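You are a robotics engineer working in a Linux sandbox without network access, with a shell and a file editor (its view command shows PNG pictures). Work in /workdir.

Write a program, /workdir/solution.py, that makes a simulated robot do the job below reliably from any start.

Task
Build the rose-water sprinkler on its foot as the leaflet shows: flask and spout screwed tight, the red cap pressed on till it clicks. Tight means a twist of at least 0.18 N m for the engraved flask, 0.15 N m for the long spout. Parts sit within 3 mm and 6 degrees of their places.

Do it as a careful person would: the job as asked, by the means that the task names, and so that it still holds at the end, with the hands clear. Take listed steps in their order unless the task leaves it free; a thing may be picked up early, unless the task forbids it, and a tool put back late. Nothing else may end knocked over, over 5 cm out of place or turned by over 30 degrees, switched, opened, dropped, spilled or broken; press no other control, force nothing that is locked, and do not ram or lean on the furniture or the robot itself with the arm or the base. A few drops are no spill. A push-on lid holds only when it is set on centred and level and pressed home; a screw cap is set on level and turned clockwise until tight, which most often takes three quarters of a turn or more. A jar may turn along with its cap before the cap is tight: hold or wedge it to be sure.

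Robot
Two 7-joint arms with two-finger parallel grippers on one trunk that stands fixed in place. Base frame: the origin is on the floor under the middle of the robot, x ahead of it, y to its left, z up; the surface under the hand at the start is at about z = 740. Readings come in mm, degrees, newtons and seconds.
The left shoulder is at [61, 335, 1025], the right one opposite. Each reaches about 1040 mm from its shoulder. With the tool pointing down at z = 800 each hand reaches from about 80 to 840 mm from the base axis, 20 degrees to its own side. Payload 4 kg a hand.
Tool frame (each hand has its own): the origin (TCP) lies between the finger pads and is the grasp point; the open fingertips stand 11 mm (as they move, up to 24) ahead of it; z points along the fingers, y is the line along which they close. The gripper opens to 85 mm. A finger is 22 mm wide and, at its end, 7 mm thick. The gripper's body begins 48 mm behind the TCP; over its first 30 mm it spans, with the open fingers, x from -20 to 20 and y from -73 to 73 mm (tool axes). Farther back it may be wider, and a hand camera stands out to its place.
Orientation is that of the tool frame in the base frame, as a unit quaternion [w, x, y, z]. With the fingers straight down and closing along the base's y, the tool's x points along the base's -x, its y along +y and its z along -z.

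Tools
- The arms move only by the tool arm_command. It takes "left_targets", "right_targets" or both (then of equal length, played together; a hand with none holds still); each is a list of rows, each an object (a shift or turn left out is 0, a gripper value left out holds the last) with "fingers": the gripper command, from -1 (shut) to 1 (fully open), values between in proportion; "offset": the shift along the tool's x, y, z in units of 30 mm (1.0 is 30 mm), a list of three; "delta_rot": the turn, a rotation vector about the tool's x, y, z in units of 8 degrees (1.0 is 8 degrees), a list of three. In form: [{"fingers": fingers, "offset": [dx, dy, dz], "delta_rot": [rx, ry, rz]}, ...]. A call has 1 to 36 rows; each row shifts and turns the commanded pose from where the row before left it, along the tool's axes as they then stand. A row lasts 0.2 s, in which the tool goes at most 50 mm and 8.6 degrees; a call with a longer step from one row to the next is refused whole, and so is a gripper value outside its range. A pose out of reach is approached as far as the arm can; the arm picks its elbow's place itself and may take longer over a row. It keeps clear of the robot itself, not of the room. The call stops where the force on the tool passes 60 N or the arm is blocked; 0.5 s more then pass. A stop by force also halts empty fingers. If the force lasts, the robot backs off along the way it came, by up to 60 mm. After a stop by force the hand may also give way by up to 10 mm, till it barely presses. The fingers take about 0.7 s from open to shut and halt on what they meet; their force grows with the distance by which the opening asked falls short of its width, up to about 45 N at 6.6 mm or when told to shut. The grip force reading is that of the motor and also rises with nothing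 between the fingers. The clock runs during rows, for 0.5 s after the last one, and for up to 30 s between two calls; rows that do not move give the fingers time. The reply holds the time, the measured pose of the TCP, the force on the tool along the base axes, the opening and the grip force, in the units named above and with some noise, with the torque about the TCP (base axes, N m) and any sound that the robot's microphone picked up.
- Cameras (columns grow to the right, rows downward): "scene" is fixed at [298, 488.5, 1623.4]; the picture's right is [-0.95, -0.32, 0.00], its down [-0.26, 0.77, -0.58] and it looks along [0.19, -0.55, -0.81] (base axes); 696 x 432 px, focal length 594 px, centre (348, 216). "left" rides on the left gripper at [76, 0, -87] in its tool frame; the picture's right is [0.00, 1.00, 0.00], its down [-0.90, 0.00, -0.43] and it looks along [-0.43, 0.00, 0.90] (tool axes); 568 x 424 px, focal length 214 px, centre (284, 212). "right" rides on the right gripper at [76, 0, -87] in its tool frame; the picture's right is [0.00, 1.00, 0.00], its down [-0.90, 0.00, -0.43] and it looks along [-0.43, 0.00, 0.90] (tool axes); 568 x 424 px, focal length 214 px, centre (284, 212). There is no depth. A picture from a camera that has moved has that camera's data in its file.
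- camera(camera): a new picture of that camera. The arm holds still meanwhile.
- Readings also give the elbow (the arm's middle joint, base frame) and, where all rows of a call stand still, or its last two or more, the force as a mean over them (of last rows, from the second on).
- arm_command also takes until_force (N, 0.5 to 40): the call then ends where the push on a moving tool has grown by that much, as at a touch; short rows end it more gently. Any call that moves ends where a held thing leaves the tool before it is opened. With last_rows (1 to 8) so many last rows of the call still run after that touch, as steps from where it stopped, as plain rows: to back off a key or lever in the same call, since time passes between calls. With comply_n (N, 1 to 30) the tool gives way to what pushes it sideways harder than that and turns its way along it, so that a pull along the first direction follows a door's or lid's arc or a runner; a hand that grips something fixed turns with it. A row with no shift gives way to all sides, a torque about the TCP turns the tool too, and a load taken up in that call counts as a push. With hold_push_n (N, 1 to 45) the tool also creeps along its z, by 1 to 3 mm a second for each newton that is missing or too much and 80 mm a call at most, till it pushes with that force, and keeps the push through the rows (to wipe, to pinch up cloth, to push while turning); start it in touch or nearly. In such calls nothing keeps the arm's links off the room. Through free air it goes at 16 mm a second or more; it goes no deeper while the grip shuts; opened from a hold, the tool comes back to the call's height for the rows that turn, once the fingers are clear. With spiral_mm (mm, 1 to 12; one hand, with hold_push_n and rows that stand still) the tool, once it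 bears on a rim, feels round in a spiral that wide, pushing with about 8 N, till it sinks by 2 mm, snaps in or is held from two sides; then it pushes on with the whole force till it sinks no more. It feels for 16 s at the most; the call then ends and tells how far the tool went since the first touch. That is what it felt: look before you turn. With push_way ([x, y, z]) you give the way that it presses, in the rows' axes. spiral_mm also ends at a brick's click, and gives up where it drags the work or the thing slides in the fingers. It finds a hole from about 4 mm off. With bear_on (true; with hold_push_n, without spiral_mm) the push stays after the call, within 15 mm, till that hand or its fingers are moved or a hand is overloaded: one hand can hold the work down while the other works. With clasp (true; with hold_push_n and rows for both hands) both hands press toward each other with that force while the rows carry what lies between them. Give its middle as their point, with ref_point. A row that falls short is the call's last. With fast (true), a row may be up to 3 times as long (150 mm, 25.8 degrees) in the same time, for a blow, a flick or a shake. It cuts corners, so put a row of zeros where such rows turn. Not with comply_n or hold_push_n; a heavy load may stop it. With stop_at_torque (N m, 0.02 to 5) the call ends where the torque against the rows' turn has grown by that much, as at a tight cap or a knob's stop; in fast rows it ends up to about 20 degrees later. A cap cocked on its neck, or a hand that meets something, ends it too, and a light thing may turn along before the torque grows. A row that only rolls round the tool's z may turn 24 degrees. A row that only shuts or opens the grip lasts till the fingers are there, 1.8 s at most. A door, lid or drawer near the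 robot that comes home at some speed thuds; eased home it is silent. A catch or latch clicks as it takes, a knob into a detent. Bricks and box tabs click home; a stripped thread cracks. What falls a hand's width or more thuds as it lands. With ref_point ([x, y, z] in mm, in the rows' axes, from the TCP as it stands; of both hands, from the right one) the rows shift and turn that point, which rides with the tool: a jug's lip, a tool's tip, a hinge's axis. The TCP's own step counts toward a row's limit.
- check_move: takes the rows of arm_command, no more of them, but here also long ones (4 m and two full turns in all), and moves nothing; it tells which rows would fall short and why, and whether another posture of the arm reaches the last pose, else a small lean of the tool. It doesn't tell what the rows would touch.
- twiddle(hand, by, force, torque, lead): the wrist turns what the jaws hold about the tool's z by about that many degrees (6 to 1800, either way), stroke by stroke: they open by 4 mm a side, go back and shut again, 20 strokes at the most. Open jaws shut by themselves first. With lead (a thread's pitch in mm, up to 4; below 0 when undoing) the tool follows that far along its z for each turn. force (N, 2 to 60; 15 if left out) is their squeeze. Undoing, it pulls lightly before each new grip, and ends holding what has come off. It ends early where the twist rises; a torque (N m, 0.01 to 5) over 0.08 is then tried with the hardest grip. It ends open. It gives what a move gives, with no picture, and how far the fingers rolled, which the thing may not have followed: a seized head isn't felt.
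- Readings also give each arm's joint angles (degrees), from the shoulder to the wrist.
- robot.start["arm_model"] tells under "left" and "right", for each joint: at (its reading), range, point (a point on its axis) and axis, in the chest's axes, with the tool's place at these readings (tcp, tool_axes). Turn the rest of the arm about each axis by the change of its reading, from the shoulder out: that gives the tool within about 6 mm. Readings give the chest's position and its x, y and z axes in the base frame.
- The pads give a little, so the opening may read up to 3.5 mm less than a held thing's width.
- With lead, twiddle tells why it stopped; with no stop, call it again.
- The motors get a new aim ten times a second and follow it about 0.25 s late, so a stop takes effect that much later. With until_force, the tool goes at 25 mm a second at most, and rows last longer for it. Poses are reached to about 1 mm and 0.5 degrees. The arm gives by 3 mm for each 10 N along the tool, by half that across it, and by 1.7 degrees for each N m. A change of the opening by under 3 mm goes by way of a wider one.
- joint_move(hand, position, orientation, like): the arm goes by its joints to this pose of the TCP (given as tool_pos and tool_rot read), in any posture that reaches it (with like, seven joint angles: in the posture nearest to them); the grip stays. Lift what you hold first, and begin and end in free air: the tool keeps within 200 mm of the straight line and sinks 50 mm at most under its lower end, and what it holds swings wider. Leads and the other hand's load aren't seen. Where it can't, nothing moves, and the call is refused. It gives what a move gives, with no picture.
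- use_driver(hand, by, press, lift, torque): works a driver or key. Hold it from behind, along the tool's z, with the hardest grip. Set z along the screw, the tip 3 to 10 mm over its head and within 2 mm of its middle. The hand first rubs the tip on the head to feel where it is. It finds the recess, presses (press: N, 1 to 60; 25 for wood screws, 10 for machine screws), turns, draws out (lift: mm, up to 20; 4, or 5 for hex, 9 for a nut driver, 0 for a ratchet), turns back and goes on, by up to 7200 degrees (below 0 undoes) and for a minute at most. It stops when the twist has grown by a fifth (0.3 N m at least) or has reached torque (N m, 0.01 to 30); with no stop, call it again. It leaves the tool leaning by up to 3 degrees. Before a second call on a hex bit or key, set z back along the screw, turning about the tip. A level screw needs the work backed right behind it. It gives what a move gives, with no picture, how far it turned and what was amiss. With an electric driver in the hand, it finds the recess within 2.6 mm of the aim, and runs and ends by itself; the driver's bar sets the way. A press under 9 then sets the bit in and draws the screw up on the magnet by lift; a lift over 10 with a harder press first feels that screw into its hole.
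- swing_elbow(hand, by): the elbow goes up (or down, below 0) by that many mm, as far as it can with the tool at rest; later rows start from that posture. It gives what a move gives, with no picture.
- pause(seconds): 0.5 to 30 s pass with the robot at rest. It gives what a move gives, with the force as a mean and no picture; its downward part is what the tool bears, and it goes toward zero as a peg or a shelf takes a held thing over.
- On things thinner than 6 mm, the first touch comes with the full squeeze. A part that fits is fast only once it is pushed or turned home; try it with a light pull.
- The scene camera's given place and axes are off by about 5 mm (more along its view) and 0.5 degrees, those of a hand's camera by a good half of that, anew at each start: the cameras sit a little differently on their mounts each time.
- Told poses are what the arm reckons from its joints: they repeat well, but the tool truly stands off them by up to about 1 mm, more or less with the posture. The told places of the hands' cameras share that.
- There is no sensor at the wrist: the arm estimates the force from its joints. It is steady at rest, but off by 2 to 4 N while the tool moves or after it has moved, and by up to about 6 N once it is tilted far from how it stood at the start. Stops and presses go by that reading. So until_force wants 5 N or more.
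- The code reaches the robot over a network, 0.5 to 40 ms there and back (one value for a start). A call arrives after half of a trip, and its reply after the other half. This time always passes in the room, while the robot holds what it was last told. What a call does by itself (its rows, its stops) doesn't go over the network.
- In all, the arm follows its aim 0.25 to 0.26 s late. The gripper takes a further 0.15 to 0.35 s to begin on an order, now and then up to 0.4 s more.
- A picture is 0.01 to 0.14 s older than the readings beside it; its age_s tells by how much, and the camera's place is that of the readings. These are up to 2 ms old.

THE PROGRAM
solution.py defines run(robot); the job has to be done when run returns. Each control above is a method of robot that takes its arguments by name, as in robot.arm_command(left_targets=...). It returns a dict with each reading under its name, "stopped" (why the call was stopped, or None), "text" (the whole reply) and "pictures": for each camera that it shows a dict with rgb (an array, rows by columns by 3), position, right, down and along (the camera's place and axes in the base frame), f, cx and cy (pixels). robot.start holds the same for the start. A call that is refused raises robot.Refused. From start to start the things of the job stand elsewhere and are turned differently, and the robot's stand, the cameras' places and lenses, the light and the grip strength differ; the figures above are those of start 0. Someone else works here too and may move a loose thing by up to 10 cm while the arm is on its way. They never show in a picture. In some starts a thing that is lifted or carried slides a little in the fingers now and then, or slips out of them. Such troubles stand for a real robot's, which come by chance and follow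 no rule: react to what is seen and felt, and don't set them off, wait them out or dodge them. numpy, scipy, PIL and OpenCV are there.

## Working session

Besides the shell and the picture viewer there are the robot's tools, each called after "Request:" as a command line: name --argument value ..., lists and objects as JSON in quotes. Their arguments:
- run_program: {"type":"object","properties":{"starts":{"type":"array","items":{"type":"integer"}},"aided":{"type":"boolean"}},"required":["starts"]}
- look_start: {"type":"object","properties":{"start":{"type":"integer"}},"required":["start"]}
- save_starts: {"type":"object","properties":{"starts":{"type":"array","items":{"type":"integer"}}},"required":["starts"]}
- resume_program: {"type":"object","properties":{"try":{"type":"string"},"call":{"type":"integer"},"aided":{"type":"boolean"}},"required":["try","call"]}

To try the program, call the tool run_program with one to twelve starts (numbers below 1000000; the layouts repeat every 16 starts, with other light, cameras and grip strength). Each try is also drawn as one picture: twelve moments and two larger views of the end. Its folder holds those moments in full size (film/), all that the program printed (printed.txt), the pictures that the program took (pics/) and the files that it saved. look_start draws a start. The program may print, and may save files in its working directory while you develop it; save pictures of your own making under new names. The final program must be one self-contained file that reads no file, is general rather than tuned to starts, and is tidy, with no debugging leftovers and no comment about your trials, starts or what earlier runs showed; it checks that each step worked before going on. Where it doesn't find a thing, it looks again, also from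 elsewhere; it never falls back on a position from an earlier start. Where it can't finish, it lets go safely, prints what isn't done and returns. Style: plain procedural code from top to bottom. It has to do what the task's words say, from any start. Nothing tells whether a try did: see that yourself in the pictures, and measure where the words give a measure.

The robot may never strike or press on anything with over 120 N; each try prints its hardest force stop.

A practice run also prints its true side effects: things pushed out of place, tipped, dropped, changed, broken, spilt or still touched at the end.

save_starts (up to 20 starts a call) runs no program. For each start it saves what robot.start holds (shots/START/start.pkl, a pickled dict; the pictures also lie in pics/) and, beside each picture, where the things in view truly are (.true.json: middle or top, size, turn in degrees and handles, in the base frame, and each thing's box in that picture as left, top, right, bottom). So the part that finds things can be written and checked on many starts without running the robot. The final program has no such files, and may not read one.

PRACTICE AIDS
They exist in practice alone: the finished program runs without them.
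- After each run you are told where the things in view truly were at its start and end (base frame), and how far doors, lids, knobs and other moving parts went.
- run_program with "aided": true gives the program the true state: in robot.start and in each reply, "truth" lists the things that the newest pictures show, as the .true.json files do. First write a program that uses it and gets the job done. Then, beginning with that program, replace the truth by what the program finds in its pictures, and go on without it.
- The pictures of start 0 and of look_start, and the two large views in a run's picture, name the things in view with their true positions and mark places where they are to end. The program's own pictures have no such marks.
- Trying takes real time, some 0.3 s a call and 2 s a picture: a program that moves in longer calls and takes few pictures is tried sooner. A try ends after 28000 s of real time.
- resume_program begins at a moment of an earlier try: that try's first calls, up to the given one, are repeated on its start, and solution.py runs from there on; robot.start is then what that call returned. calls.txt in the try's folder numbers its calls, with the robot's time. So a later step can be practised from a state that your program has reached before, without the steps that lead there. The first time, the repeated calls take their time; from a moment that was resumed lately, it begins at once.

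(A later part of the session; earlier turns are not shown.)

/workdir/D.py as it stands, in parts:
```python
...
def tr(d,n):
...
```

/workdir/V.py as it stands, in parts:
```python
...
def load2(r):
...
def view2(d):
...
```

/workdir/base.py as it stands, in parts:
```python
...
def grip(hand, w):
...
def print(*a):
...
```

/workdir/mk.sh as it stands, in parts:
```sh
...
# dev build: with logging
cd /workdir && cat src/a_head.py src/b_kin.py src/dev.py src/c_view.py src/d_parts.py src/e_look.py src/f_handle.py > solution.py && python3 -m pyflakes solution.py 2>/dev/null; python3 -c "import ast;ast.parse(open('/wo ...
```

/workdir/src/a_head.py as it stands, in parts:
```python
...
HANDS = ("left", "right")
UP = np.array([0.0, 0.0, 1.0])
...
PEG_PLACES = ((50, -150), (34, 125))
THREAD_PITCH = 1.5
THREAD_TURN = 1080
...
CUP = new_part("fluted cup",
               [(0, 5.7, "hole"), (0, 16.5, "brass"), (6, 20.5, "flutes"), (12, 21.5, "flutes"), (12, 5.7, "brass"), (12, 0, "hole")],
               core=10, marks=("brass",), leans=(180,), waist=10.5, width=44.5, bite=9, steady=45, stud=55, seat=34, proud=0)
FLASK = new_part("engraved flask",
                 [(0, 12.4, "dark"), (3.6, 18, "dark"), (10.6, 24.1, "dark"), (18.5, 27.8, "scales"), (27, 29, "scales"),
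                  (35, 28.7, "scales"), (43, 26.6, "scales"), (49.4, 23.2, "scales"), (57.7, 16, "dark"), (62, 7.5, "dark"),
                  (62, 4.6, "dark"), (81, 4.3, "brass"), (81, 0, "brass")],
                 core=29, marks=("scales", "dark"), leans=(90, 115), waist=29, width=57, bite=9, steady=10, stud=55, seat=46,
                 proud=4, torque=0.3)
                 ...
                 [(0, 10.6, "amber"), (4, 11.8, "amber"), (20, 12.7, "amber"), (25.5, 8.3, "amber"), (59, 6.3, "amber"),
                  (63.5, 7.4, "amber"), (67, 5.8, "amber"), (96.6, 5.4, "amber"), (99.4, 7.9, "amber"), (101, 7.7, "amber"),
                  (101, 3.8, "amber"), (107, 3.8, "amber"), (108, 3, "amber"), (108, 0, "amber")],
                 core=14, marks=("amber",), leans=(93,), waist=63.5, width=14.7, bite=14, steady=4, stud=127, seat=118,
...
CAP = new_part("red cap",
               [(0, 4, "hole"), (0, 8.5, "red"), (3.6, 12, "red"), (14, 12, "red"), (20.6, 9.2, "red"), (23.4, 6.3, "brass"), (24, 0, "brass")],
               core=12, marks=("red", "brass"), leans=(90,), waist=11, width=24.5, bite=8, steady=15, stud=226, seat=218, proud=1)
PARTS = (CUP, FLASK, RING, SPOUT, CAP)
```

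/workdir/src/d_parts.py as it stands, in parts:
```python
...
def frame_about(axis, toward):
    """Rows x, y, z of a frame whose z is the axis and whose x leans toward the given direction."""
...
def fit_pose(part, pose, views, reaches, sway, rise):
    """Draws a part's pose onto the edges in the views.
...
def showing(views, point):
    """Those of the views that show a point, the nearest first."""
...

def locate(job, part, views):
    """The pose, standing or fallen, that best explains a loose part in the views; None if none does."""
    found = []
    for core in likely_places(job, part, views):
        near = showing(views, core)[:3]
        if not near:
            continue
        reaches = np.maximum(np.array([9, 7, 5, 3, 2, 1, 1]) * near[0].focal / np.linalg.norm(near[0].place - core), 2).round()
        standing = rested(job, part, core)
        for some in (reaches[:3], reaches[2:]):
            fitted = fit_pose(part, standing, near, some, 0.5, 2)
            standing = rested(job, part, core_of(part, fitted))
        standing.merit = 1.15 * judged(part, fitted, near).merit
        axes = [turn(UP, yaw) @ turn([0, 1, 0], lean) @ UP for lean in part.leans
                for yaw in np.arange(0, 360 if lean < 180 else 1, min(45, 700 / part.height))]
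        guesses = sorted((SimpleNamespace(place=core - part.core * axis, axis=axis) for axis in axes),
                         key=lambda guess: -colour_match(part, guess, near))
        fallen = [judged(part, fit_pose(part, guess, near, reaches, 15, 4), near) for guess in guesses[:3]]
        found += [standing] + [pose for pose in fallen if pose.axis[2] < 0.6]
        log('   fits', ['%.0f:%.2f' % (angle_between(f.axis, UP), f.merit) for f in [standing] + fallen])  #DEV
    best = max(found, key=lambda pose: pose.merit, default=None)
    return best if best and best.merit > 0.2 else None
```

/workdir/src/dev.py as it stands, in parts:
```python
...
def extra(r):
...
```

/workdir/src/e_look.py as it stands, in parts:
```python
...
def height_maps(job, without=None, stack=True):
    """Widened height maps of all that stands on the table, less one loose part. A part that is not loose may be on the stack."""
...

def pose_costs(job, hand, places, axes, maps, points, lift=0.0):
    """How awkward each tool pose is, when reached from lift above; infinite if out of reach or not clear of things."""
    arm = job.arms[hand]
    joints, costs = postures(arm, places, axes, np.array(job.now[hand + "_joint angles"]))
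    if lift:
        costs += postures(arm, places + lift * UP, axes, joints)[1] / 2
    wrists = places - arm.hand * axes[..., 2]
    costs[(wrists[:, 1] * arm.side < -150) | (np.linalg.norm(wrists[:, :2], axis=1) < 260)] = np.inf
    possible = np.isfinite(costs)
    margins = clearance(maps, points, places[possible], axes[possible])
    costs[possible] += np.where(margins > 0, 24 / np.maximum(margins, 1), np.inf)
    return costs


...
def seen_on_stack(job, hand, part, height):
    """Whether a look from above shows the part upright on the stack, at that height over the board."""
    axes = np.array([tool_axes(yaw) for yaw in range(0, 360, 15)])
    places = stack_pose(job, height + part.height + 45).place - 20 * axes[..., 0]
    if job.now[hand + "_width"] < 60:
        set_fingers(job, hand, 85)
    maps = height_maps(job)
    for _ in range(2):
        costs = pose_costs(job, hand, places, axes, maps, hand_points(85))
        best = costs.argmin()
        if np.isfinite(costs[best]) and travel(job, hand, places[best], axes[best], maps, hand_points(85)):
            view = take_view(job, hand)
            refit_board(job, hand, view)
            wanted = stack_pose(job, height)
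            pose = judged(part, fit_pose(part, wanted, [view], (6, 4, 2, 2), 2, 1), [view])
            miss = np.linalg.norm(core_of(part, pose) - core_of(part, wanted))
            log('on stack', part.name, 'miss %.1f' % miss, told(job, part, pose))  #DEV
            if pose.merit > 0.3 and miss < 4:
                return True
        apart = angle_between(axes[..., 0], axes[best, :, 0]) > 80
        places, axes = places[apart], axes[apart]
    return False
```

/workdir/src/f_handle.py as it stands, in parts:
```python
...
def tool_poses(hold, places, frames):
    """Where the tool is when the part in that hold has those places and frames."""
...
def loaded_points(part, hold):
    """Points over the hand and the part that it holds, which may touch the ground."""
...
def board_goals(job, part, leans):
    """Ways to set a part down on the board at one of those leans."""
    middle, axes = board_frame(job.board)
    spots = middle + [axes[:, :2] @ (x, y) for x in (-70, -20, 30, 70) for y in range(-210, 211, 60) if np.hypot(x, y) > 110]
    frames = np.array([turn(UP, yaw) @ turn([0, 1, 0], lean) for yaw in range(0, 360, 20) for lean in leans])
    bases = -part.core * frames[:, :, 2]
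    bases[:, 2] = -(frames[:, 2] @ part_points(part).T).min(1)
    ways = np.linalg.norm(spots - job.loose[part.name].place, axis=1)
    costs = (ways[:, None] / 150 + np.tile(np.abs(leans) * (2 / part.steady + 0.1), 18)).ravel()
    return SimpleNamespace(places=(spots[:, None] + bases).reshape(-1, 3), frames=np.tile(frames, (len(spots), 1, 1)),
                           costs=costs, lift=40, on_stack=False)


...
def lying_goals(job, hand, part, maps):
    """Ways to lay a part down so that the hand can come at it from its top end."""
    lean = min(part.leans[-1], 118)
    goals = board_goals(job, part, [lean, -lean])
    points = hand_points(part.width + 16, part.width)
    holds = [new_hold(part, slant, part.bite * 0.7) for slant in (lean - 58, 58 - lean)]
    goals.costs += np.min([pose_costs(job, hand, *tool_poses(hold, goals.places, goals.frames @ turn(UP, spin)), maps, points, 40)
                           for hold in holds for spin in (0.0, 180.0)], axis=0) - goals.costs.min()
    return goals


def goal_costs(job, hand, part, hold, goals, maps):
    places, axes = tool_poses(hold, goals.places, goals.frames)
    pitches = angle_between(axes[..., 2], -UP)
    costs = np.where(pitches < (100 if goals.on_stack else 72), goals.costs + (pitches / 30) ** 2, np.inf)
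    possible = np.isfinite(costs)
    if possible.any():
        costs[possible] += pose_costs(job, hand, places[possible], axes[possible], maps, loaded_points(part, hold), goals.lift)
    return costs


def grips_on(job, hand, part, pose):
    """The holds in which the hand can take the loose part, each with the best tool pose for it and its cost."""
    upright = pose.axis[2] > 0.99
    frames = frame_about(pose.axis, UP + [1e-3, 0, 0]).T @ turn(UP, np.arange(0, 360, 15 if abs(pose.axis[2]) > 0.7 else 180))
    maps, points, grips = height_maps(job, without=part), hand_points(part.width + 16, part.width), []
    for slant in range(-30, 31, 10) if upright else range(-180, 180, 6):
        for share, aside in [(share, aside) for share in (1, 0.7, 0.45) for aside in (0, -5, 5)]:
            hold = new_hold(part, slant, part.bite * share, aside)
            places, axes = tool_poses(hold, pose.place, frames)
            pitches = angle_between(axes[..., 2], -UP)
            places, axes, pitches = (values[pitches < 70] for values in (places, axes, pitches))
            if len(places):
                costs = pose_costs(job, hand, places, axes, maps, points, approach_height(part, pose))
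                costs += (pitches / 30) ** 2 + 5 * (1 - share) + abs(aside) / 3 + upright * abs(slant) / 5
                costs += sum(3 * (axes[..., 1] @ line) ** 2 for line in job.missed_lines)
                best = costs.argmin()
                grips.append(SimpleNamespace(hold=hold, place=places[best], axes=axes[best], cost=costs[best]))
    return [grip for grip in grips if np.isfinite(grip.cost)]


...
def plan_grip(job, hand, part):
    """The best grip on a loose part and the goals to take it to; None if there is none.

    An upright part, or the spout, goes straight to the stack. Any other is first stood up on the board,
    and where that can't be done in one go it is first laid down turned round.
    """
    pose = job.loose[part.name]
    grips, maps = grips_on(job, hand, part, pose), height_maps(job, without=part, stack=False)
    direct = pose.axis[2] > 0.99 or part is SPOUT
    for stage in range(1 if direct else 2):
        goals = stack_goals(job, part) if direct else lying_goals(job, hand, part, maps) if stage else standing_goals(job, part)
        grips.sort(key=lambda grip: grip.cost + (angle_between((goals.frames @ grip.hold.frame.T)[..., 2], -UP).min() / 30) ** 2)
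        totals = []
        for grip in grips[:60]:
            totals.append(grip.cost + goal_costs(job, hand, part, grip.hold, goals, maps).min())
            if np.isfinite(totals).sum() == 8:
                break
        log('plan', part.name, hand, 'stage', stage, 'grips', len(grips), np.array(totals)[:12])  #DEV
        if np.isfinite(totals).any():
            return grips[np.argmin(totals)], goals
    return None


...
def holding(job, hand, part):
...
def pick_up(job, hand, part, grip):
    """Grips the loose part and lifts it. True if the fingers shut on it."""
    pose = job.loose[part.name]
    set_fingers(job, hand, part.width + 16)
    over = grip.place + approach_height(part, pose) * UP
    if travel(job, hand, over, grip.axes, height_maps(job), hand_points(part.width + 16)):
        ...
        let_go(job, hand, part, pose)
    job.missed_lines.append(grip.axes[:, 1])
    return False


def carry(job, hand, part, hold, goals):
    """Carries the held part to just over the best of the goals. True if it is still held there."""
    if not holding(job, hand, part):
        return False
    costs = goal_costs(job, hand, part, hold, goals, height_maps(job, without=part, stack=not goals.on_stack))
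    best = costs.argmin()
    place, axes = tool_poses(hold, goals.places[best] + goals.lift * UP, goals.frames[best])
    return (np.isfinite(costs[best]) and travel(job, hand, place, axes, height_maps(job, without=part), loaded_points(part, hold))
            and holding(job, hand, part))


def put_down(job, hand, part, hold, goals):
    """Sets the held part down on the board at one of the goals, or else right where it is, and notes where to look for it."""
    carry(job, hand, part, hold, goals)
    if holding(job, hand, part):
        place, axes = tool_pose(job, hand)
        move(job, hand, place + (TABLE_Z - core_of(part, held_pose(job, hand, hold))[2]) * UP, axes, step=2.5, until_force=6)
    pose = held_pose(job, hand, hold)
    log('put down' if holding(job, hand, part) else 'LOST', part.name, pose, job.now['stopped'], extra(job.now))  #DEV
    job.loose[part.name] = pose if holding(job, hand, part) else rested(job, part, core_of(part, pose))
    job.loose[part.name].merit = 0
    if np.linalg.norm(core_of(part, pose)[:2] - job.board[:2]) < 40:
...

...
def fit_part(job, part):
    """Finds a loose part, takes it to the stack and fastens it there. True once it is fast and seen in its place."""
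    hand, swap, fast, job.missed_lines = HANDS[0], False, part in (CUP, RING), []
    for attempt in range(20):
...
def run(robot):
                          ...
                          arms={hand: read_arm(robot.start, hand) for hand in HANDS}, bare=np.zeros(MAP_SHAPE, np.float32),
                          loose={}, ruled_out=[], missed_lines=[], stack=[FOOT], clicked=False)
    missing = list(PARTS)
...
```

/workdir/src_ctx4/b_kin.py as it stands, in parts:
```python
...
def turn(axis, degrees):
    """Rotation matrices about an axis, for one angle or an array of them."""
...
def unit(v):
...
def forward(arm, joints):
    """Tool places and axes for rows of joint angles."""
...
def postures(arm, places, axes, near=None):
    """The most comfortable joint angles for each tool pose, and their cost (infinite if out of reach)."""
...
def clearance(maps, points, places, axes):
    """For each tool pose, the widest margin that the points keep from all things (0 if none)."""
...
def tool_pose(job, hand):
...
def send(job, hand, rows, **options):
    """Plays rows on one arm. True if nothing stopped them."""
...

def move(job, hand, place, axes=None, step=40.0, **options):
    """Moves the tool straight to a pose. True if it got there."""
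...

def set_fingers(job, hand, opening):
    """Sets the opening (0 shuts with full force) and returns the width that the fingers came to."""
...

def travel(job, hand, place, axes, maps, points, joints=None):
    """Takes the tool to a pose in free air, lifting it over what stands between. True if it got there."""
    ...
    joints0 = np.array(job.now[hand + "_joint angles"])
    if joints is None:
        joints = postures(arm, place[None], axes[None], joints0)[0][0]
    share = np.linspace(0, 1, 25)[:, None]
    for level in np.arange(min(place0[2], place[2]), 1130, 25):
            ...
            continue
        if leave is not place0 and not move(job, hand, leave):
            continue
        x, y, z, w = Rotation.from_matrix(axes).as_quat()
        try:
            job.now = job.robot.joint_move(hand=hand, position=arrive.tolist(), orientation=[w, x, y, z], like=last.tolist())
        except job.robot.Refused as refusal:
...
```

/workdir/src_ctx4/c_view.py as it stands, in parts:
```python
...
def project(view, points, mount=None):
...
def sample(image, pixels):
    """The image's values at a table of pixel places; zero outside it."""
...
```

View /workdir/v/a.png

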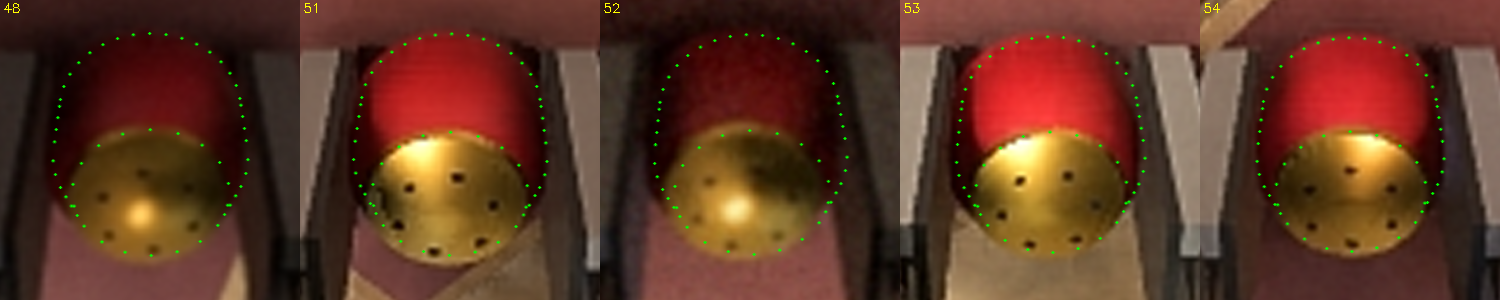

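```bash
cd /workdir && python3 - <<'EOF'
def sub(f,*pairs):
    s=open(f).read()
    for a,b in pairs:
        assert a in s,(f,a)
        s=s.replace(a,b)
    open(f,'w').write(s)
sub('src/a_head.py',('(96.6, 5.4, "amber"), (99.4, 7.9, "amber"), (101, 7.7, "amber"),\n                  (101, 3.8,','(95.6, 5.4, "amber"), (98.4, 7.9, "amber"), (100, 7.7, "amber"),\n                  (100, 3.8,'),
 ('(20.6, 9.2, "red"), (23.4, 6.3, "brass")','(20.4, 9.6, "red"), (23.4, 6.7, "brass")'),
 ('leans=(90,), waist=11','leans=(90, 120, 180), waist=11'),
 ('(0, 5.7, "hole"), (0, 16.5, "brass"), (6, 20.5, "flutes")','(0, 5.7, "hole"), (0, 13, "brass"), (6, 21, "flutes")'),
 ('leans=(180,), waist=10.5','leans=(), waist=10.5'))
s=open('src/b_kin.py').read()
old=s[s.index('def move('):s.index('def set_fingers')]
new='''def follow(job, hand, poses, step, **options):
    """Moves the tool straight from pose to pose, by at most step in a row. True if it got to the last."""
    place0, axes0 = job.aim[hand] or tool_pose(job, hand)
    rows = []
    for place, axes in poses:
        swing = Rotation.from_matrix(axes0.T @ axes).as_rotvec(degrees=True)
        count = int(max(np.linalg.norm(place - place0) / step, np.linalg.norm(swing) / 7)) + 1
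        rows += [{"offset": list((place - place0) @ axes0 @ turn(swing, i / count) / count / 30),
                  "delta_rot": list(swing / count / 8)} for i in range(count)]
        place0, axes0 = place, axes
    if not send(job, hand, rows, **options):
        return False
    reached, turned = tool_pose(job, hand)
    if np.linalg.norm(reached - place0) < 4 and abs(turned - axes0).max() < 0.05:
        job.aim[hand] = (np.array(place0, float), axes0)
    else: log('   short', reached - place0, abs(turned - axes0).max(), extra(job.now))  #DEV
    return job.aim[hand] is not None


def move(job, hand, place, axes=None, step=30.0, **options):
    return follow(job, hand, [(place, tool_pose(job, hand)[1] if axes is None else axes)], step, **options)


'''
s=s.replace(old,new)
s=s.replace('''def travel(job, hand, place, axes, maps, points, joints=None):''','''def travel(job, hand, place, axes, maps, points):''')
s=s.replace('''    if joints is None:
        joints = postures(arm, place[None], axes[None], joints0)[0][0]
''','''    joints = postures(arm, place[None], axes[None], joints0)[0][0]
''')
s=s.replace('''        if leave is not place0 and not move(job, hand, leave):
            continue
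''','''        if leave is not place0 and not move(job, hand, leave):
            if job.now["stopped"]:
                return False
            continue
''')
s+='''

def low_way(job, hand, place, axes, maps, points):
    """The lowest clear way to a pose that the arm can follow without changing its posture: its cost and its poses."""
    arm, joints0, place0 = job.arms[hand], np.array(job.now[hand + "_joint angles"]), tool_pose(job, hand)[0]
    share, steps = np.linspace(0, 1, 21)[:, None], np.arange(21)
    joints = joints0 + share * (postures(arm, place[None], axes[None], joints0)[0][0] - joints0)
    turns = np.concatenate([forward(arm, joints[:-1])[1], [axes]])
    best = np.inf, []
    for bulge in (0, 50, -50, 100, -100):
        places = place0 + share * (place - place0) + bulge * np.sin(np.pi * share) * unit(np.cross(UP, place - place0))
        places[1:-1, 2] = min(place0[2], place[2])
        blocked = steps
        while len(blocked):
            blocked = blocked[clearance(maps, points + [0, 0, 0, 10], places[blocked], turns[blocked]) < 12]
            places[blocked, 2] += 8
        places[:, 2] = (places[:, 2] - 20 * np.maximum(abs(steps - steps[:, None]) - 1, 0)).max(1)
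        found, costs = postures(arm, places, turns, joints)
        cost = (places[:, 2].mean() - min(place0[2], place[2])) / 15 + abs(bulge) / 100
        if cost < best[0] and np.isfinite(costs[1:]).all() and abs(found - joints)[1:].max() < 70:
            best = cost, [*zip(places, turns), (place, axes)]
    return best
'''
open('src/b_kin.py','w').write(s)

sub('src/e_look.py',('''def pose_costs(job, hand, places, axes, maps, points, lift=0.0):
    """How awkward each tool pose is, when reached from lift above; infinite if out of reach or not clear of things."""
    arm = job.arms[hand]
    joints, costs = postures(arm, places, axes, np.array(job.now[hand + "_joint angles"]))
''','''def pose_costs(job, hand, places, axes, maps, points, lift=0.0, loaded_at=None):
    """How awkward each tool pose is, when reached from lift above; infinite if out of reach or not clear of things.

    loaded_at gives the joint angles from which a part is carried there; these are not to change much.
    """
    arm = job.arms[hand]
    joints, costs = postures(arm, places, axes, np.array(job.now[hand + "_joint angles"] if loaded_at is None else loaded_at))
    if loaded_at is not None:
        costs += np.sum(((joints - loaded_at) / [50, 50, 50, 70, 50, 70, 120]) ** 2, axis=1)
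'''),('if pose.merit > 0.3 and miss < 4:','if pose.merit > 0.25 and miss < 4 and not (part is CUP and shows_flutes(pose, [view])):'))

sub('src/d_parts.py',('''def locate(job, part, views):''','''def shows_flutes(pose, views):
    """Whether the top face of the cup in that pose is ribbed, as only its underside is."""
    around = turn(pose.axis, np.arange(0, 360, 3.75)) @ frame_about(pose.axis, UP)[0]
    points = pose.place + (CUP.height - 2) * pose.axis + np.array([13, 15, 17])[:, None, None] * around
    ribs = [abs(np.fft.rfft(sample(view.tones[..., 2], project(view, points))))[:, CUP_FLUTES].mean() / len(around) for view in views]
    log('   ribs', np.array(ribs) * 1000)  #DEV
    return np.mean(ribs) > 0.005


def locate(job, part, views):'''),
('''        axes = [turn(UP, yaw)''','''        if part is CUP and shows_flutes(standing, near):
            standing.place, standing.axis = standing.place + part.height * standing.axis, -standing.axis
        axes = [turn(UP, yaw)'''))
sub('src/a_head.py',('THREAD_PITCH =','CUP_FLUTES = 16\nTHREAD_PITCH ='))

sub('src/f_handle.py',
('''def goal_costs(job, hand, part, hold, goals, maps):''','''def goal_costs(job, hand, part, hold, goals, maps, joints):
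    """How awkward it is to take the part in that hold to each of the goals, from those joint angles."""'''),
('''maps, loaded_points(part, hold), goals.lift)''','''maps, loaded_points(part, hold), goals.lift, joints)'''),
('''costs += sum(3 * (axes[..., 1] @ line) ** 2 for line in job.missed_lines)''','''costs += sum(5 * np.maximum(np.sum(axes * missed, axis=(1, 2)) / 2 - 0.5, 0) ** 3 for missed in job.missed_grips)'''),
('''            totals.append(grip.cost + goal_costs(job, hand, part, grip.hold, goals, maps).min())''',
'''            joints = postures(job.arms[hand], grip.place[None], grip.axes[None], np.array(job.now[hand + "_joint angles"]))[0][0]
            totals.append(grip.cost + goal_costs(job, hand, part, grip.hold, goals, maps, joints).min())'''),
('costs=costs, lift=40, on_stack=False','costs=costs, lift=20, on_stack=False'),
('lean = min(part.leans[-1], 118)','lean = 115 if part is FLASK else 90'),
('job.missed_lines.append(grip.axes[:, 1])','job.missed_grips.append(grip.axes)'),
('job.missed_lines = HANDS','job.missed_grips = HANDS'),('missed_lines=[]','missed_grips=[]'),
)
s=open('src/f_handle.py').read()
old=s[s.index('def carry('):s.index('def put_down')]
new='''def carry(job, hand, part, hold, goals):
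    """Carries the held part to just over one of the best goals, low and gently if it can. True if it is still held there."""
    costs = goal_costs(job, hand, part, hold, goals, height_maps(job, without=part, stack=not goals.on_stack),
                       job.now[hand + "_joint angles"])
    best = [i for i in costs.argsort()[:16] if np.isfinite(costs[i])]
    if not best or not holding(job, hand, part):
        return False
    maps, points = height_maps(job, without=part), loaded_points(part, hold)
    ends = list(zip(*tool_poses(hold, goals.places[best] + goals.lift * UP, goals.frames[best])))
    ways = [low_way(job, hand, place, axes, maps, points) for place, axes in ends]
    cost, way = ways[np.argmin(costs[best] + [cost for cost, _ in ways])]
    log('carry', part.name, 'way cost %.1f' % cost, 'top', max([p[2] for p, _ in way], default=0), 'to', way[-1][0] if way else None)  #DEV
    arrived = bool(way) and follow(job, hand, way, 18)
    for place, axes in ends:
        if arrived or not holding(job, hand, part):
            break
        arrived = travel(job, hand, place, axes, maps, points)
    return arrived and holding(job, hand, part)


'''
open('src/f_handle.py','w').write(s.replace(old,new))
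EOF
cat > t19.py <<'EOF'
exec(open('V.py').read())
log=lambda *a:None
res={0:[],1:[]}
for r in sorted(glob.glob('runs/01[36]_start*')):
    for d in load2(r):
        t=tr(d,'fluted cup')
        if not t or d['n']<15 or d['camera'] is None or d['built']>2 or 8<t['tilt']<170: continue
        job,v=view2(d); c=np.array(t['centre'])
        if np.linalg.norm(v.place-c)>330 or d['width']<59 or not showing([v],c): continue
        pose=fit_pose(CUP,SimpleNamespace(place=c-6*UP,axis=UP),[v],(4,2,2),0.5,0.5)
        around = turn(pose.axis, np.arange(0, 360, 3.75)) @ frame_about(pose.axis, UP)[0]
        points = pose.place + 10 * pose.axis + np.array([13, 15, 17])[:, None, None] * around
        f=abs(np.fft.rfft(sample(v.tones[..., 2], project(v, points)))).mean(0)/96
        res[int(t['tilt']>90)].append((f[16]*1000,np.linalg.norm(v.place-c),10+f[10:].argmax()))
for k in res: print(k,' '.join('%.1f@%d/%d'%x for x in sorted(res[k],reverse=not k)[:14]),len(res[k]))
EOF
OMP_NUM_THREADS=1 python3 t19.py; cat t9.py
```

```text
0 10.0@225/10 7.6@224/10 7.5@226/10 6.8@274/10 6.3@292/10 5.7@310/10 4.7@297/11 4.1@225/13 3.6@327/10 2.8@295/10 2.6@148/11 2.1@149/12 2.0@148/13 1.9@260/11 75
1 4.9@148/14 5.8@148/14 6.4@148/14 8.6@149/14 9.5@149/14 9.5@149/14 9.5@149/14 9.9@148/14 10.8@208/14 10.8@148/14 11.2@148/14 12.2@149/14 12.4@148/14 12.4@148/14 38
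exec(open('V.py').read())
import time
log=lambda *a:None
st=pickle.load(open('shots/0/start.pkl','rb'))
def setup(r):
    job,V=calibrated(r); job.board=job.boards['left']
    job.arms={h:read_arm(st,h) for h in HANDS}; job.now=st; job.bare=np.zeros(MAP_SHAPE,np.float32); job.loose={}; job.built=[FOOT]
    note_bare(job,V)
    for part in PARTS:
        vs=[v for v in V if v.d['tag']==part.name][:2]
        job.board=job.boards[vs[0].d['hand']]
        p=locate(job,part,vs)
        if p is None or p.merit<.33: p=locate(job,part,[v for v in V if v.d['tag']==part.name][1:])
        job.loose[part.name]=p
    return job
def tell(job,hand,part,pose):
    t=time.time(); plan=plan_grip(job,hand,part,pose)
    if plan is None: print('  ',part.name,hand,'NO PLAN',pose.place,angle_between(pose.axis,UP)); return None
    g,goals=plan
    c=goal_costs(job,hand,part,g.hold,goals,height_maps(job,without=part,stack=not goals.on_stack)); b=c.argmin()
    p,a=tool_poses(g.hold,goals.places[b],goals.frames[b])
    w=g.hold.place+part.waist*g.hold.frame[:,2]
    print('   %-14s %-5s tilt %3.0f pitch %2.0f bite %.1f aside %2.0f cost %.1f | %s lean %3.0f pitch %2.0f cost %.1f at %s  %.1fs'%(part.name,hand,angle_between(pose.axis,UP),angle_between(g.axes[:,2],-UP),tip_reach(part.width)-w[2],w[0],g.cost,'stack' if goals.on_stack else 'board',angle_between(goals.frames[b][:,2],UP),angle_between(a[:,2],-UP),c[b],goals.places[b].round(),time.time()-t),flush=True)
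    return goals.places[b],goals.frames[b],goals.on_stack
if __name__=='__main__':
  for r in RUNS[int(sys.argv[1])::2]:
    job=setup(r); print(r)
    for part in PARTS:
        for k in range(3):
            pose=job.loose[part.name]; hand=HANDS[int(pose.place[1]<0)]
            res=tell(job,hand,part,pose) or tell(job,other_hand(hand),part,pose)
            if res is None or res[2]: break
            ax=res[1][:,2]
            job.loose[part.name]=SimpleNamespace(place=res[0] if ax[2]<.6 else np.append(res[0][:2],BOARD_Z),axis=ax if ax[2]<.6 else UP)
        del job.loose[part.name]; job.built.append(part)
```

```bash
cd /workdir && ls && cat mk.sh && wc -l src/* && cat src/a_head.py src/b_kin.py
```

```text
D.py
L.sh
V.py
base.py
collect.py
crop.py
dm.py
ex1.py
ex2.py
ex3.py
ex4.py
ex5.py
ex6.py
ex7.py
ex8.py
lsd.py
mk.sh
mont.py
pics
prof.py
rect.py
runs
shots
solution.py
src
src_ctx3
src_ctx4
start0
stats.sh
t1.py
t10.py
t11.py
t12.py
t13.py
t14.py
t15.py
t16.py
t17.py
t18.py
t19.py
t2.py
t3.py
t4.py
t5.py
t6.py
t7.py
t8.py
t9.py
t_kin.py
tab.py
v
#!/bin/bash
# dev build: with logging
cd /workdir && cat src/a_head.py src/b_kin.py src/dev.py src/c_view.py src/d_parts.py src/e_look.py src/f_handle.py > solution.py && python3 -m pyflakes solution.py 2>/dev/null; python3 -c "import ast;ast.parse(open('/workdir/solution.py').read())"; wc -l solution.py
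   69 src/a_head.py
  266 src/b_kin.py
  183 src/c_view.py
  218 src/d_parts.py
   41 src/dev.py
  246 src/e_look.py
  375 src/f_handle.py
 1398 total
"""Builds the rose-water sprinkler: cup, flask, ring, spout and cap go onto the foot in turn.

Lengths are in mm, angles in degrees, places in the base frame unless said otherwise.
"""
from types import SimpleNamespace

import cv2
import numpy as np
from scipy.optimize import least_squares, minimize
from scipy.spatial.transform import Rotation

HANDS = ("left", "right")
UP = np.array([0.0, 0.0, 1.0])
DOWN = np.diag([-1.0, 1.0, -1.0])
TABLE_Z = 740.0
BOARD_Z = TABLE_Z + 12.0
BOARD_HALF = np.array([120.0, 270.0])
RED_HALF = BOARD_HALF - 4.0
SOCKET_RADIUS = 50.8
SOCKET_HEIGHT = 10.0
PEG_PLACES = ((50, -150), (34, 125))
CUP_FLUTES = 16
THREAD_PITCH = 1.5
THREAD_TURN = 1080
TRIES_ASIDE = np.array([(0, 0), (1.6, 0), (-1.6, 0), (0, 1.6), (0, -1.6), (0, 0),
                        (2.2, 2.2), (-2.2, -2.2), (2.2, -2.2), (-2.2, 2.2), (3.4, 0), (-3.4, 0)])
SURVEY_STATIONS = ([(-60, 170, 240, 0), (120, 170, 240, 180)], [(-100, 330, 240, 60), (60, 40, 280, 120)],
                   [(-120, 60, 280, 180), (100, 330, 240, 0)])


def new_part(name, rows, **facts):
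    """A round part. Its rows give the height, radius and colour of its profile, from its base up.

    core: the height of its middle; marks: the colours to find it by; leans: how it can lie;
    waist, width, bite: where it is gripped, how wide it is there, how far the fingertips reach past that;
    steady: the lean from which it still settles upright;
    stud, seat: the heights over the board of the stud that it goes onto and of its base once it is home;
    proud: how far above its seat it stays when it is only set on; torque: the twist up to which it is twiddled.
    """
    profile = np.array([(0, 0)] + [row[:2] for row in rows], float)
    return SimpleNamespace(name=name, profile=profile, colours=np.array([row[2] for row in rows]),
                           height=profile[:, 0].max(), radius=profile[:, 1].max(), **facts)


PEG = new_part("peg", [(0, 4.5, "bare"), (15, 4.5, "bare")])
FOOT = new_part("foot", [(0, 33, "brass"), (10, 33, "brass"), (34, 10, "brass"), (34, 4.6, "brass"), (55, 4.6, "brass")],
                seat=0, proud=0)
CUP = new_part("fluted cup",
               [(0, 5.7, "hole"), (0, 13, "brass"), (6, 21, "flutes"), (12, 21.5, "flutes"), (12, 5.7, "brass"), (12, 0, "hole")],
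               core=10, marks=("brass",), leans=(), waist=10.5, width=44.5, bite=9, steady=45, stud=55, seat=34, proud=0)
FLASK = new_part("engraved flask",
                 [(0, 12.4, "dark"), (3.6, 18, "dark"), (10.6, 24.1, "dark"), (18.5, 27.8, "scales"), (27, 29, "scales"),
                  (35, 28.7, "scales"), (43, 26.6, "scales"), (49.4, 23.2, "scales"), (57.7, 16, "dark"), (62, 7.5, "dark"),
                  (62, 4.6, "dark"), (81, 4.3, "brass"), (81, 0, "brass")],
                 core=29, marks=("scales", "dark"), leans=(90, 115), waist=29, width=57, bite=9, steady=10, stud=55, seat=46,
                 proud=4, torque=0.3)
RING = new_part("blue ring",
                [(0, 5.7, "hole"), (0, 13.7, "blue"), (2, 15, "blue"), (10, 15, "blue"), (12, 13.7, "blue"), (12, 5.7, "blue"), (12, 0, "hole")],
                core=7, marks=("blue",), leans=(80,), waist=8, width=29.6, bite=6.5, steady=40, stud=127, seat=106, proud=0)
SPOUT = new_part("long spout",
                 [(0, 10.6, "amber"), (4, 11.8, "amber"), (20, 12.7, "amber"), (25.5, 8.3, "amber"), (59, 6.3, "amber"),
                  (63.5, 7.4, "amber"), (67, 5.8, "amber"), (95.6, 5.4, "amber"), (98.4, 7.9, "amber"), (100, 7.7, "amber"),
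                  (100, 3.8, "amber"), (107, 3.8, "amber"), (108, 3, "amber"), (108, 0, "amber")],
                 core=14, marks=("amber",), leans=(93,), waist=63.5, width=14.7, bite=14, steady=4, stud=127, seat=118,
                 proud=4.5, torque=0.12)
CAP = new_part("red cap",
               [(0, 4, "hole"), (0, 8.5, "red"), (3.6, 12, "red"), (14, 12, "red"), (20.4, 9.6, "red"), (23.4, 6.7, "brass"), (24, 0, "brass")],
               core=12, marks=("red", "brass"), leans=(90, 120, 180), waist=11, width=24.5, bite=8, steady=15, stud=226, seat=218, proud=1)
PARTS = (CUP, FLASK, RING, SPOUT, CAP)

# ---------------------------------------------------------------- geometry and kinematics

def turn(axis, degrees):
    """Rotation matrices about an axis, for one angle or an array of them."""
    return Rotation.from_rotvec(np.radians(np.multiply.outer(degrees, np.asarray(axis, float)))).as_matrix()


def unit(v):
    return v / np.maximum(np.linalg.norm(v, axis=-1, keepdims=True), 1e-9)


def angle_between(a, b):
    return np.degrees(np.arccos(np.clip(np.sum(a * b, axis=-1), -1, 1)))


def turn_onto(a, b):
    """The least rotation that takes direction a to direction b."""
    return turn(unit(np.cross(a, b) + [1e-7, 0, 0]), angle_between(a, b))


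def tool_axes(yaw, pitch=0.0):
    """The tool pointing down, leaned about its closing line by pitch and turned about the vertical by yaw."""
    return turn(UP, yaw) @ turn([0, 1, 0], pitch) @ DOWN


def read_arm(start, hand):
    """Link lengths and joint ranges of one arm."""
    model = start["arm_model"][hand]
    points = start["chest position"] + np.array(model["point"] + [model["tcp"]]) @ np.array(start["chest axes"])
    shoulder = np.array([points[0][0], points[0][1], points[1][2]])
    lengths = np.linalg.norm(np.diff(points[[1, 3, 5, 7]], axis=0), axis=1)
    return SimpleNamespace(shoulder=shoulder, upper=lengths[0], fore=lengths[1], hand=lengths[2],
                           side=np.sign(shoulder[1]), range=np.array(model["range"]))


def forward(arm, joints):
    """Tool places and axes for rows of joint angles."""
    spin, bend = [0, 0, arm.side], [0, 1, 0]
    upper = turn(spin, -joints[:, 0]) @ turn(bend, joints[:, 1]) @ turn(spin, joints[:, 2])
    fore = upper @ turn(bend, joints[:, 3])
    axes = fore @ turn(spin, joints[:, 4]) @ turn(bend, joints[:, 5]) @ turn(spin, joints[:, 6] + 180)
    return arm.shoulder + arm.upper * upper[..., 2] + arm.fore * fore[..., 2] + arm.hand * axes[..., 2], axes


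def spin_bend_spin(m, sign):
    """Angles about z, y and z that make up the rotations m; sign is that of the bend."""
    return np.degrees([np.arctan2(sign * m[:, 1, 2], sign * m[:, 0, 2]), sign * np.arccos(np.clip(m[:, 2, 2], -1, 1)),
                       np.arctan2(sign * m[:, 2, 1], -sign * m[:, 2, 0])])


def postures(arm, places, axes, near=None):
    """The most comfortable joint angles for each tool pose, and their cost (infinite if out of reach)."""
    line = places - arm.hand * axes[..., 2] - arm.shoulder
    span = np.linalg.norm(line, axis=1, keepdims=True)
    along = line / span
    above = unit(UP - along * along[:, 2:])
    outward = arm.side * np.cross(above, along)
    cosine = np.clip((arm.upper ** 2 + span ** 2 - arm.fore ** 2) / (2 * arm.upper * span), -1, 0.9999)
    best, least = np.zeros((len(places), 7)), np.full(len(places), np.inf)
    for swivel in (-30, -15, 0, 15, 30, 45, 60):
        lift = np.cos(np.radians(swivel)) * above + np.sin(np.radians(swivel)) * outward
        upper = cosine * along + np.sqrt(1 - cosine ** 2) * lift
        fore = unit(line - arm.upper * upper)
        hinge = unit(np.cross(upper, fore))
        shoulder = spin_bend_spin(np.stack([np.cross(hinge, upper), hinge, upper], -1), 1)
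        wrist_turn = np.stack([np.cross(hinge, fore), hinge, fore], 1) @ axes @ turn(UP, 180.0)
        for sign in (1, -1):
            wrist = spin_bend_spin(wrist_turn, sign)
            joints = np.stack([-arm.side * shoulder[0], shoulder[1], arm.side * shoulder[2], angle_between(upper, fore),
                               arm.side * wrist[0], wrist[1], arm.side * wrist[2]], 1)
            room = np.minimum(joints - arm.range[:, 0], arm.range[:, 1] - joints)
            cost = abs(swivel - 15) / 40 + (np.clip(1 - room / 35, 0, 1) ** 2).sum(1) * 3
            cost += (joints[:, [0, 2, 4]] ** 2).sum(1) / 120 ** 2 + np.clip(1 - abs(joints[:, [1, 5]]) / 25, 0, 1).sum(1)
            if near is not None:
                cost += np.linalg.norm(joints - near, axis=1) / 80
            cost[(room.min(1) < 7) | (joints[:, 3] < 18)] = np.inf
            better = cost < least
            best[better], least[better] = joints[better], cost[better]
    return best, least


# ---------------------------------------------------------------- keeping clear of things

MAP_CORNER = np.array([100.0, -800.0])
MAP_CELL = 2.0
MAP_SHAPE = (500, 800)
MARGINS = (2, 4, 8, 12, 18, 26)


def tip_reach(width):
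    """How far the fingertips stand ahead of the TCP; they swing on links 57 mm long."""
    return 24.3 - 57.15 * (1 - np.sqrt(1 - (width / 114.3 - 0.103) ** 2))


def box_points(x, y, z, step=9.0):
    """Points over the faces of a box, given its three ranges."""
    ticks = [np.linspace(a, b, max(2, int(np.ceil(abs(b - a) / step)) + 1)) for a, b in (x, y, z)]
    grid = np.stack(np.meshgrid(*ticks, indexing="ij"), -1)
    on_face = np.ones(grid.shape[:3], bool)
    on_face[1:-1, 1:-1, 1:-1] = False
    return grid[on_face]


def hand_points(opening, closed_to=None):
    """Points over the hand in the tool frame, each with the height it is to keep above what is under it."""
    closed_to = opening if closed_to is None else closed_to
    tip, half = tip_reach(closed_to), opening / 2
    finger = np.vstack([box_points((-11, 11), (closed_to / 2, half + 7), (tip, tip - 5)),
                        box_points((-11, 11), (half, half + 13), (tip - 6, tip - 38))])
    links = np.vstack([box_points((-18, 18), (half, half + 30), (tip - 42, -50)),
                       box_points((-20, 20), (0, 58 + 0.18 * opening), (-50, -95))])
    around = np.radians(np.arange(0, 360, 15))
    wrist = [[r * np.cos(a), r * np.sin(a), -z] for z in range(98, 360, 14) for a in around
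             for r in [40 if z < 240 else 50]]
    body = np.vstack([links, links * [1, -1, 1], wrist,
                      box_points((66, 99), (-17, 17), (-82, -118)), box_points((40, 66), (-8, 8), (-104, -130)),
                      box_points((-62, -28), (-20, 20), (-82, -121)), box_points((40, 85), (-48, 48), (-143, -172), 13)])
    fingers = np.vstack([finger, finger * [1, -1, 1]])
    return np.vstack([np.c_[fingers, np.full(len(fingers), 0.8)], np.c_[body, np.full(len(body), 6.0)]])


def map_places():
    """The x and y of every cell of the height map."""
    return MAP_CORNER + MAP_CELL * np.moveaxis(np.indices(MAP_SHAPE), 0, -1)


def disc(radius):
    size = int(2 * radius / MAP_CELL) | 1
    return cv2.getStructuringElement(cv2.MORPH_ELLIPSE, (size, size))


def widened(heights):
    """The height map, widened sideways by each of the margins."""
    return [cv2.dilate(heights.astype(np.float32), disc(margin)) for margin in MARGINS]


def clearance(maps, points, places, axes):
    """For each tool pose, the widest margin that the points keep from all things (0 if none)."""
    result = np.zeros(len(places))
    for first in range(0, len(places), 200):
        batch = slice(first, first + 200)
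        world = places[batch, None] + points[:, :3] @ axes[batch].transpose(0, 2, 1)
        cells = np.clip(np.rint((world[..., :2] - MAP_CORNER) / MAP_CELL).astype(int), 0, np.array(MAP_SHAPE) - 1)
        lowest = world[..., 2] - points[:, 3]
        for margin, heights in zip(MARGINS, maps):
            result[batch][(lowest >= heights[cells[..., 0], cells[..., 1]]).all(1)] = margin
    return result


# ---------------------------------------------------------------- moving

def tool_pose(job, hand):
    w, x, y, z = job.now[hand + "_tool_rot"]
    return np.array(job.now[hand + "_tool_pos"], float), Rotation.from_quat([x, y, z, w]).as_matrix()


def send(job, hand, rows, **options):
    """Plays rows on one arm. True if nothing stopped them."""
    job.aim[hand] = None
    for first in range(0, len(rows), 36):
        job.now = job.robot.arm_command(**{hand + "_targets": rows[first:first + 36]}, **options)
        job.clicked |= any(line.startswith("heard") and ("snap" in line or "click" in line) for line in job.now["text"].splitlines())
        if job.now["stopped"]:
            log('   stopped', extra(job.now))  #DEV
            return False
    return True


def follow(job, hand, poses, step, **options):
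    """Moves the tool straight from pose to pose, by at most step in a row. True if it got to the last."""
    place0, axes0 = job.aim[hand] or tool_pose(job, hand)
    rows = []
    for place, axes in poses:
        swing = Rotation.from_matrix(axes0.T @ axes).as_rotvec(degrees=True)
        count = int(max(np.linalg.norm(place - place0) / step, np.linalg.norm(swing) / 7)) + 1
        rows += [{"offset": list((place - place0) @ axes0 @ turn(swing, i / count) / count / 30),
                  "delta_rot": list(swing / count / 8)} for i in range(count)]
        place0, axes0 = place, axes
    if not send(job, hand, rows, **options):
        return False
    reached, turned = tool_pose(job, hand)
    if np.linalg.norm(reached - place0) < 4 and abs(turned - axes0).max() < 0.05:
        job.aim[hand] = (np.array(place0, float), axes0)
    else: log('   short', reached - place0, abs(turned - axes0).max(), extra(job.now))  #DEV
    return job.aim[hand] is not None


def move(job, hand, place, axes=None, step=30.0, **options):
    return follow(job, hand, [(place, tool_pose(job, hand)[1] if axes is None else axes)], step, **options)


def set_fingers(job, hand, opening):
    """Sets the opening (0 shuts with full force) and returns the width that the fingers came to."""
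    aim = job.aim[hand]
    send(job, hand, [{"fingers": float(np.clip(opening / 42.5 - 1, -1, 1))}])
    job.aim[hand] = aim
    return job.now[hand + "_width"]


def raised(arm, place, axes, level):
    """The place lifted to a level, and drawn toward the shoulder where the arm would not reach it."""
    place = np.array([place[0], place[1], max(place[2], level)])
    wrist = place - arm.hand * axes[:, 2] - arm.shoulder
    most = np.sqrt(max((arm.upper + arm.fore - 14) ** 2 - wrist[2] ** 2, 0))
    place[:2] -= unit(wrist[:2]) * max(np.linalg.norm(wrist[:2]) - most, 0)
    return place


def travel(job, hand, place, axes, maps, points):
    """Takes the tool to a pose in free air, lifting it over what stands between. True if it got there."""
    arm = job.arms[hand]
    place0, axes0 = tool_pose(job, hand)
    joints0 = np.array(job.now[hand + "_joint angles"])
    joints = postures(arm, place[None], axes[None], joints0)[0][0]
    share = np.linspace(0, 1, 25)[:, None]
    for level in np.arange(min(place0[2], place[2]), 1130, 25):
        leave = raised(arm, place0, axes0, level) if level > place0[2] + 1 else place0
        arrive = raised(arm, place, axes, level) if level > place[2] + 1 else place
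        (first, last), costs = postures(arm, np.array([leave, arrive]), np.array([axes0, axes]), np.array([joints0, joints]))
        if leave is place0 or not np.isfinite(costs[0]):
            first = joints0
        if not np.isfinite(costs[1]):
            continue
        places, turns = forward(arm, first + share * (last - first))
        places += (1 - share) * (leave - places[0]) + share * (arrive - places[-1])
        if clearance(maps, points + [0, 0, 0, 12], places, turns).min() < 18:
            continue
        if leave is not place0 and not move(job, hand, leave):
            if job.now["stopped"]:
                return False
            continue
        x, y, z, w = Rotation.from_matrix(axes).as_quat()
        try:
            job.now = job.robot.joint_move(hand=hand, position=arrive.tolist(), orientation=[w, x, y, z], like=last.tolist())
        except job.robot.Refused as refusal:
            log('refused', refusal)  #DEV
            return False
        log('travel', hand, arrive, place, 'want', last, 'got', job.now[hand + '_joint angles'], job.now['time'], job.now['stopped'])  #DEV
        job.aim[hand] = None if job.now["stopped"] else (arrive, axes)
        return not job.now["stopped"] and (arrive is place or move(job, hand, place, axes))
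    log('no way', hand, place)  #DEV
    return False



def low_way(job, hand, place, axes, maps, points):
    """The lowest clear way to a pose that the arm can follow without changing its posture: its cost and its poses."""
    arm, joints0, place0 = job.arms[hand], np.array(job.now[hand + "_joint angles"]), tool_pose(job, hand)[0]
    share, steps = np.linspace(0, 1, 21)[:, None], np.arange(21)
    joints = joints0 + share * (postures(arm, place[None], axes[None], joints0)[0][0] - joints0)
    turns = np.concatenate([forward(arm, joints[:-1])[1], [axes]])
    best = np.inf, []
    for bulge in (0, 50, -50, 100, -100):
        places = place0 + share * (place - place0) + bulge * np.sin(np.pi * share) * unit(np.cross(UP, place - place0))
        places[1:-1, 2] = min(place0[2], place[2])
        blocked = steps
        while len(blocked):
            blocked = blocked[clearance(maps, points + [0, 0, 0, 10], places[blocked], turns[blocked]) < 12]
            places[blocked, 2] += 8
        places[:, 2] = (places[:, 2] - 20 * np.maximum(abs(steps - steps[:, None]) - 1, 0)).max(1)
        found, costs = postures(arm, places, turns, joints)
        cost = (places[:, 2].mean() - min(place0[2], place[2])) / 15 + abs(bulge) / 100
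        if cost < best[0] and np.isfinite(costs[1:]).all() and abs(found - joints)[1:].max() < 70:
            best = cost, [*zip(places, turns), (place, axes)]
    return best
```

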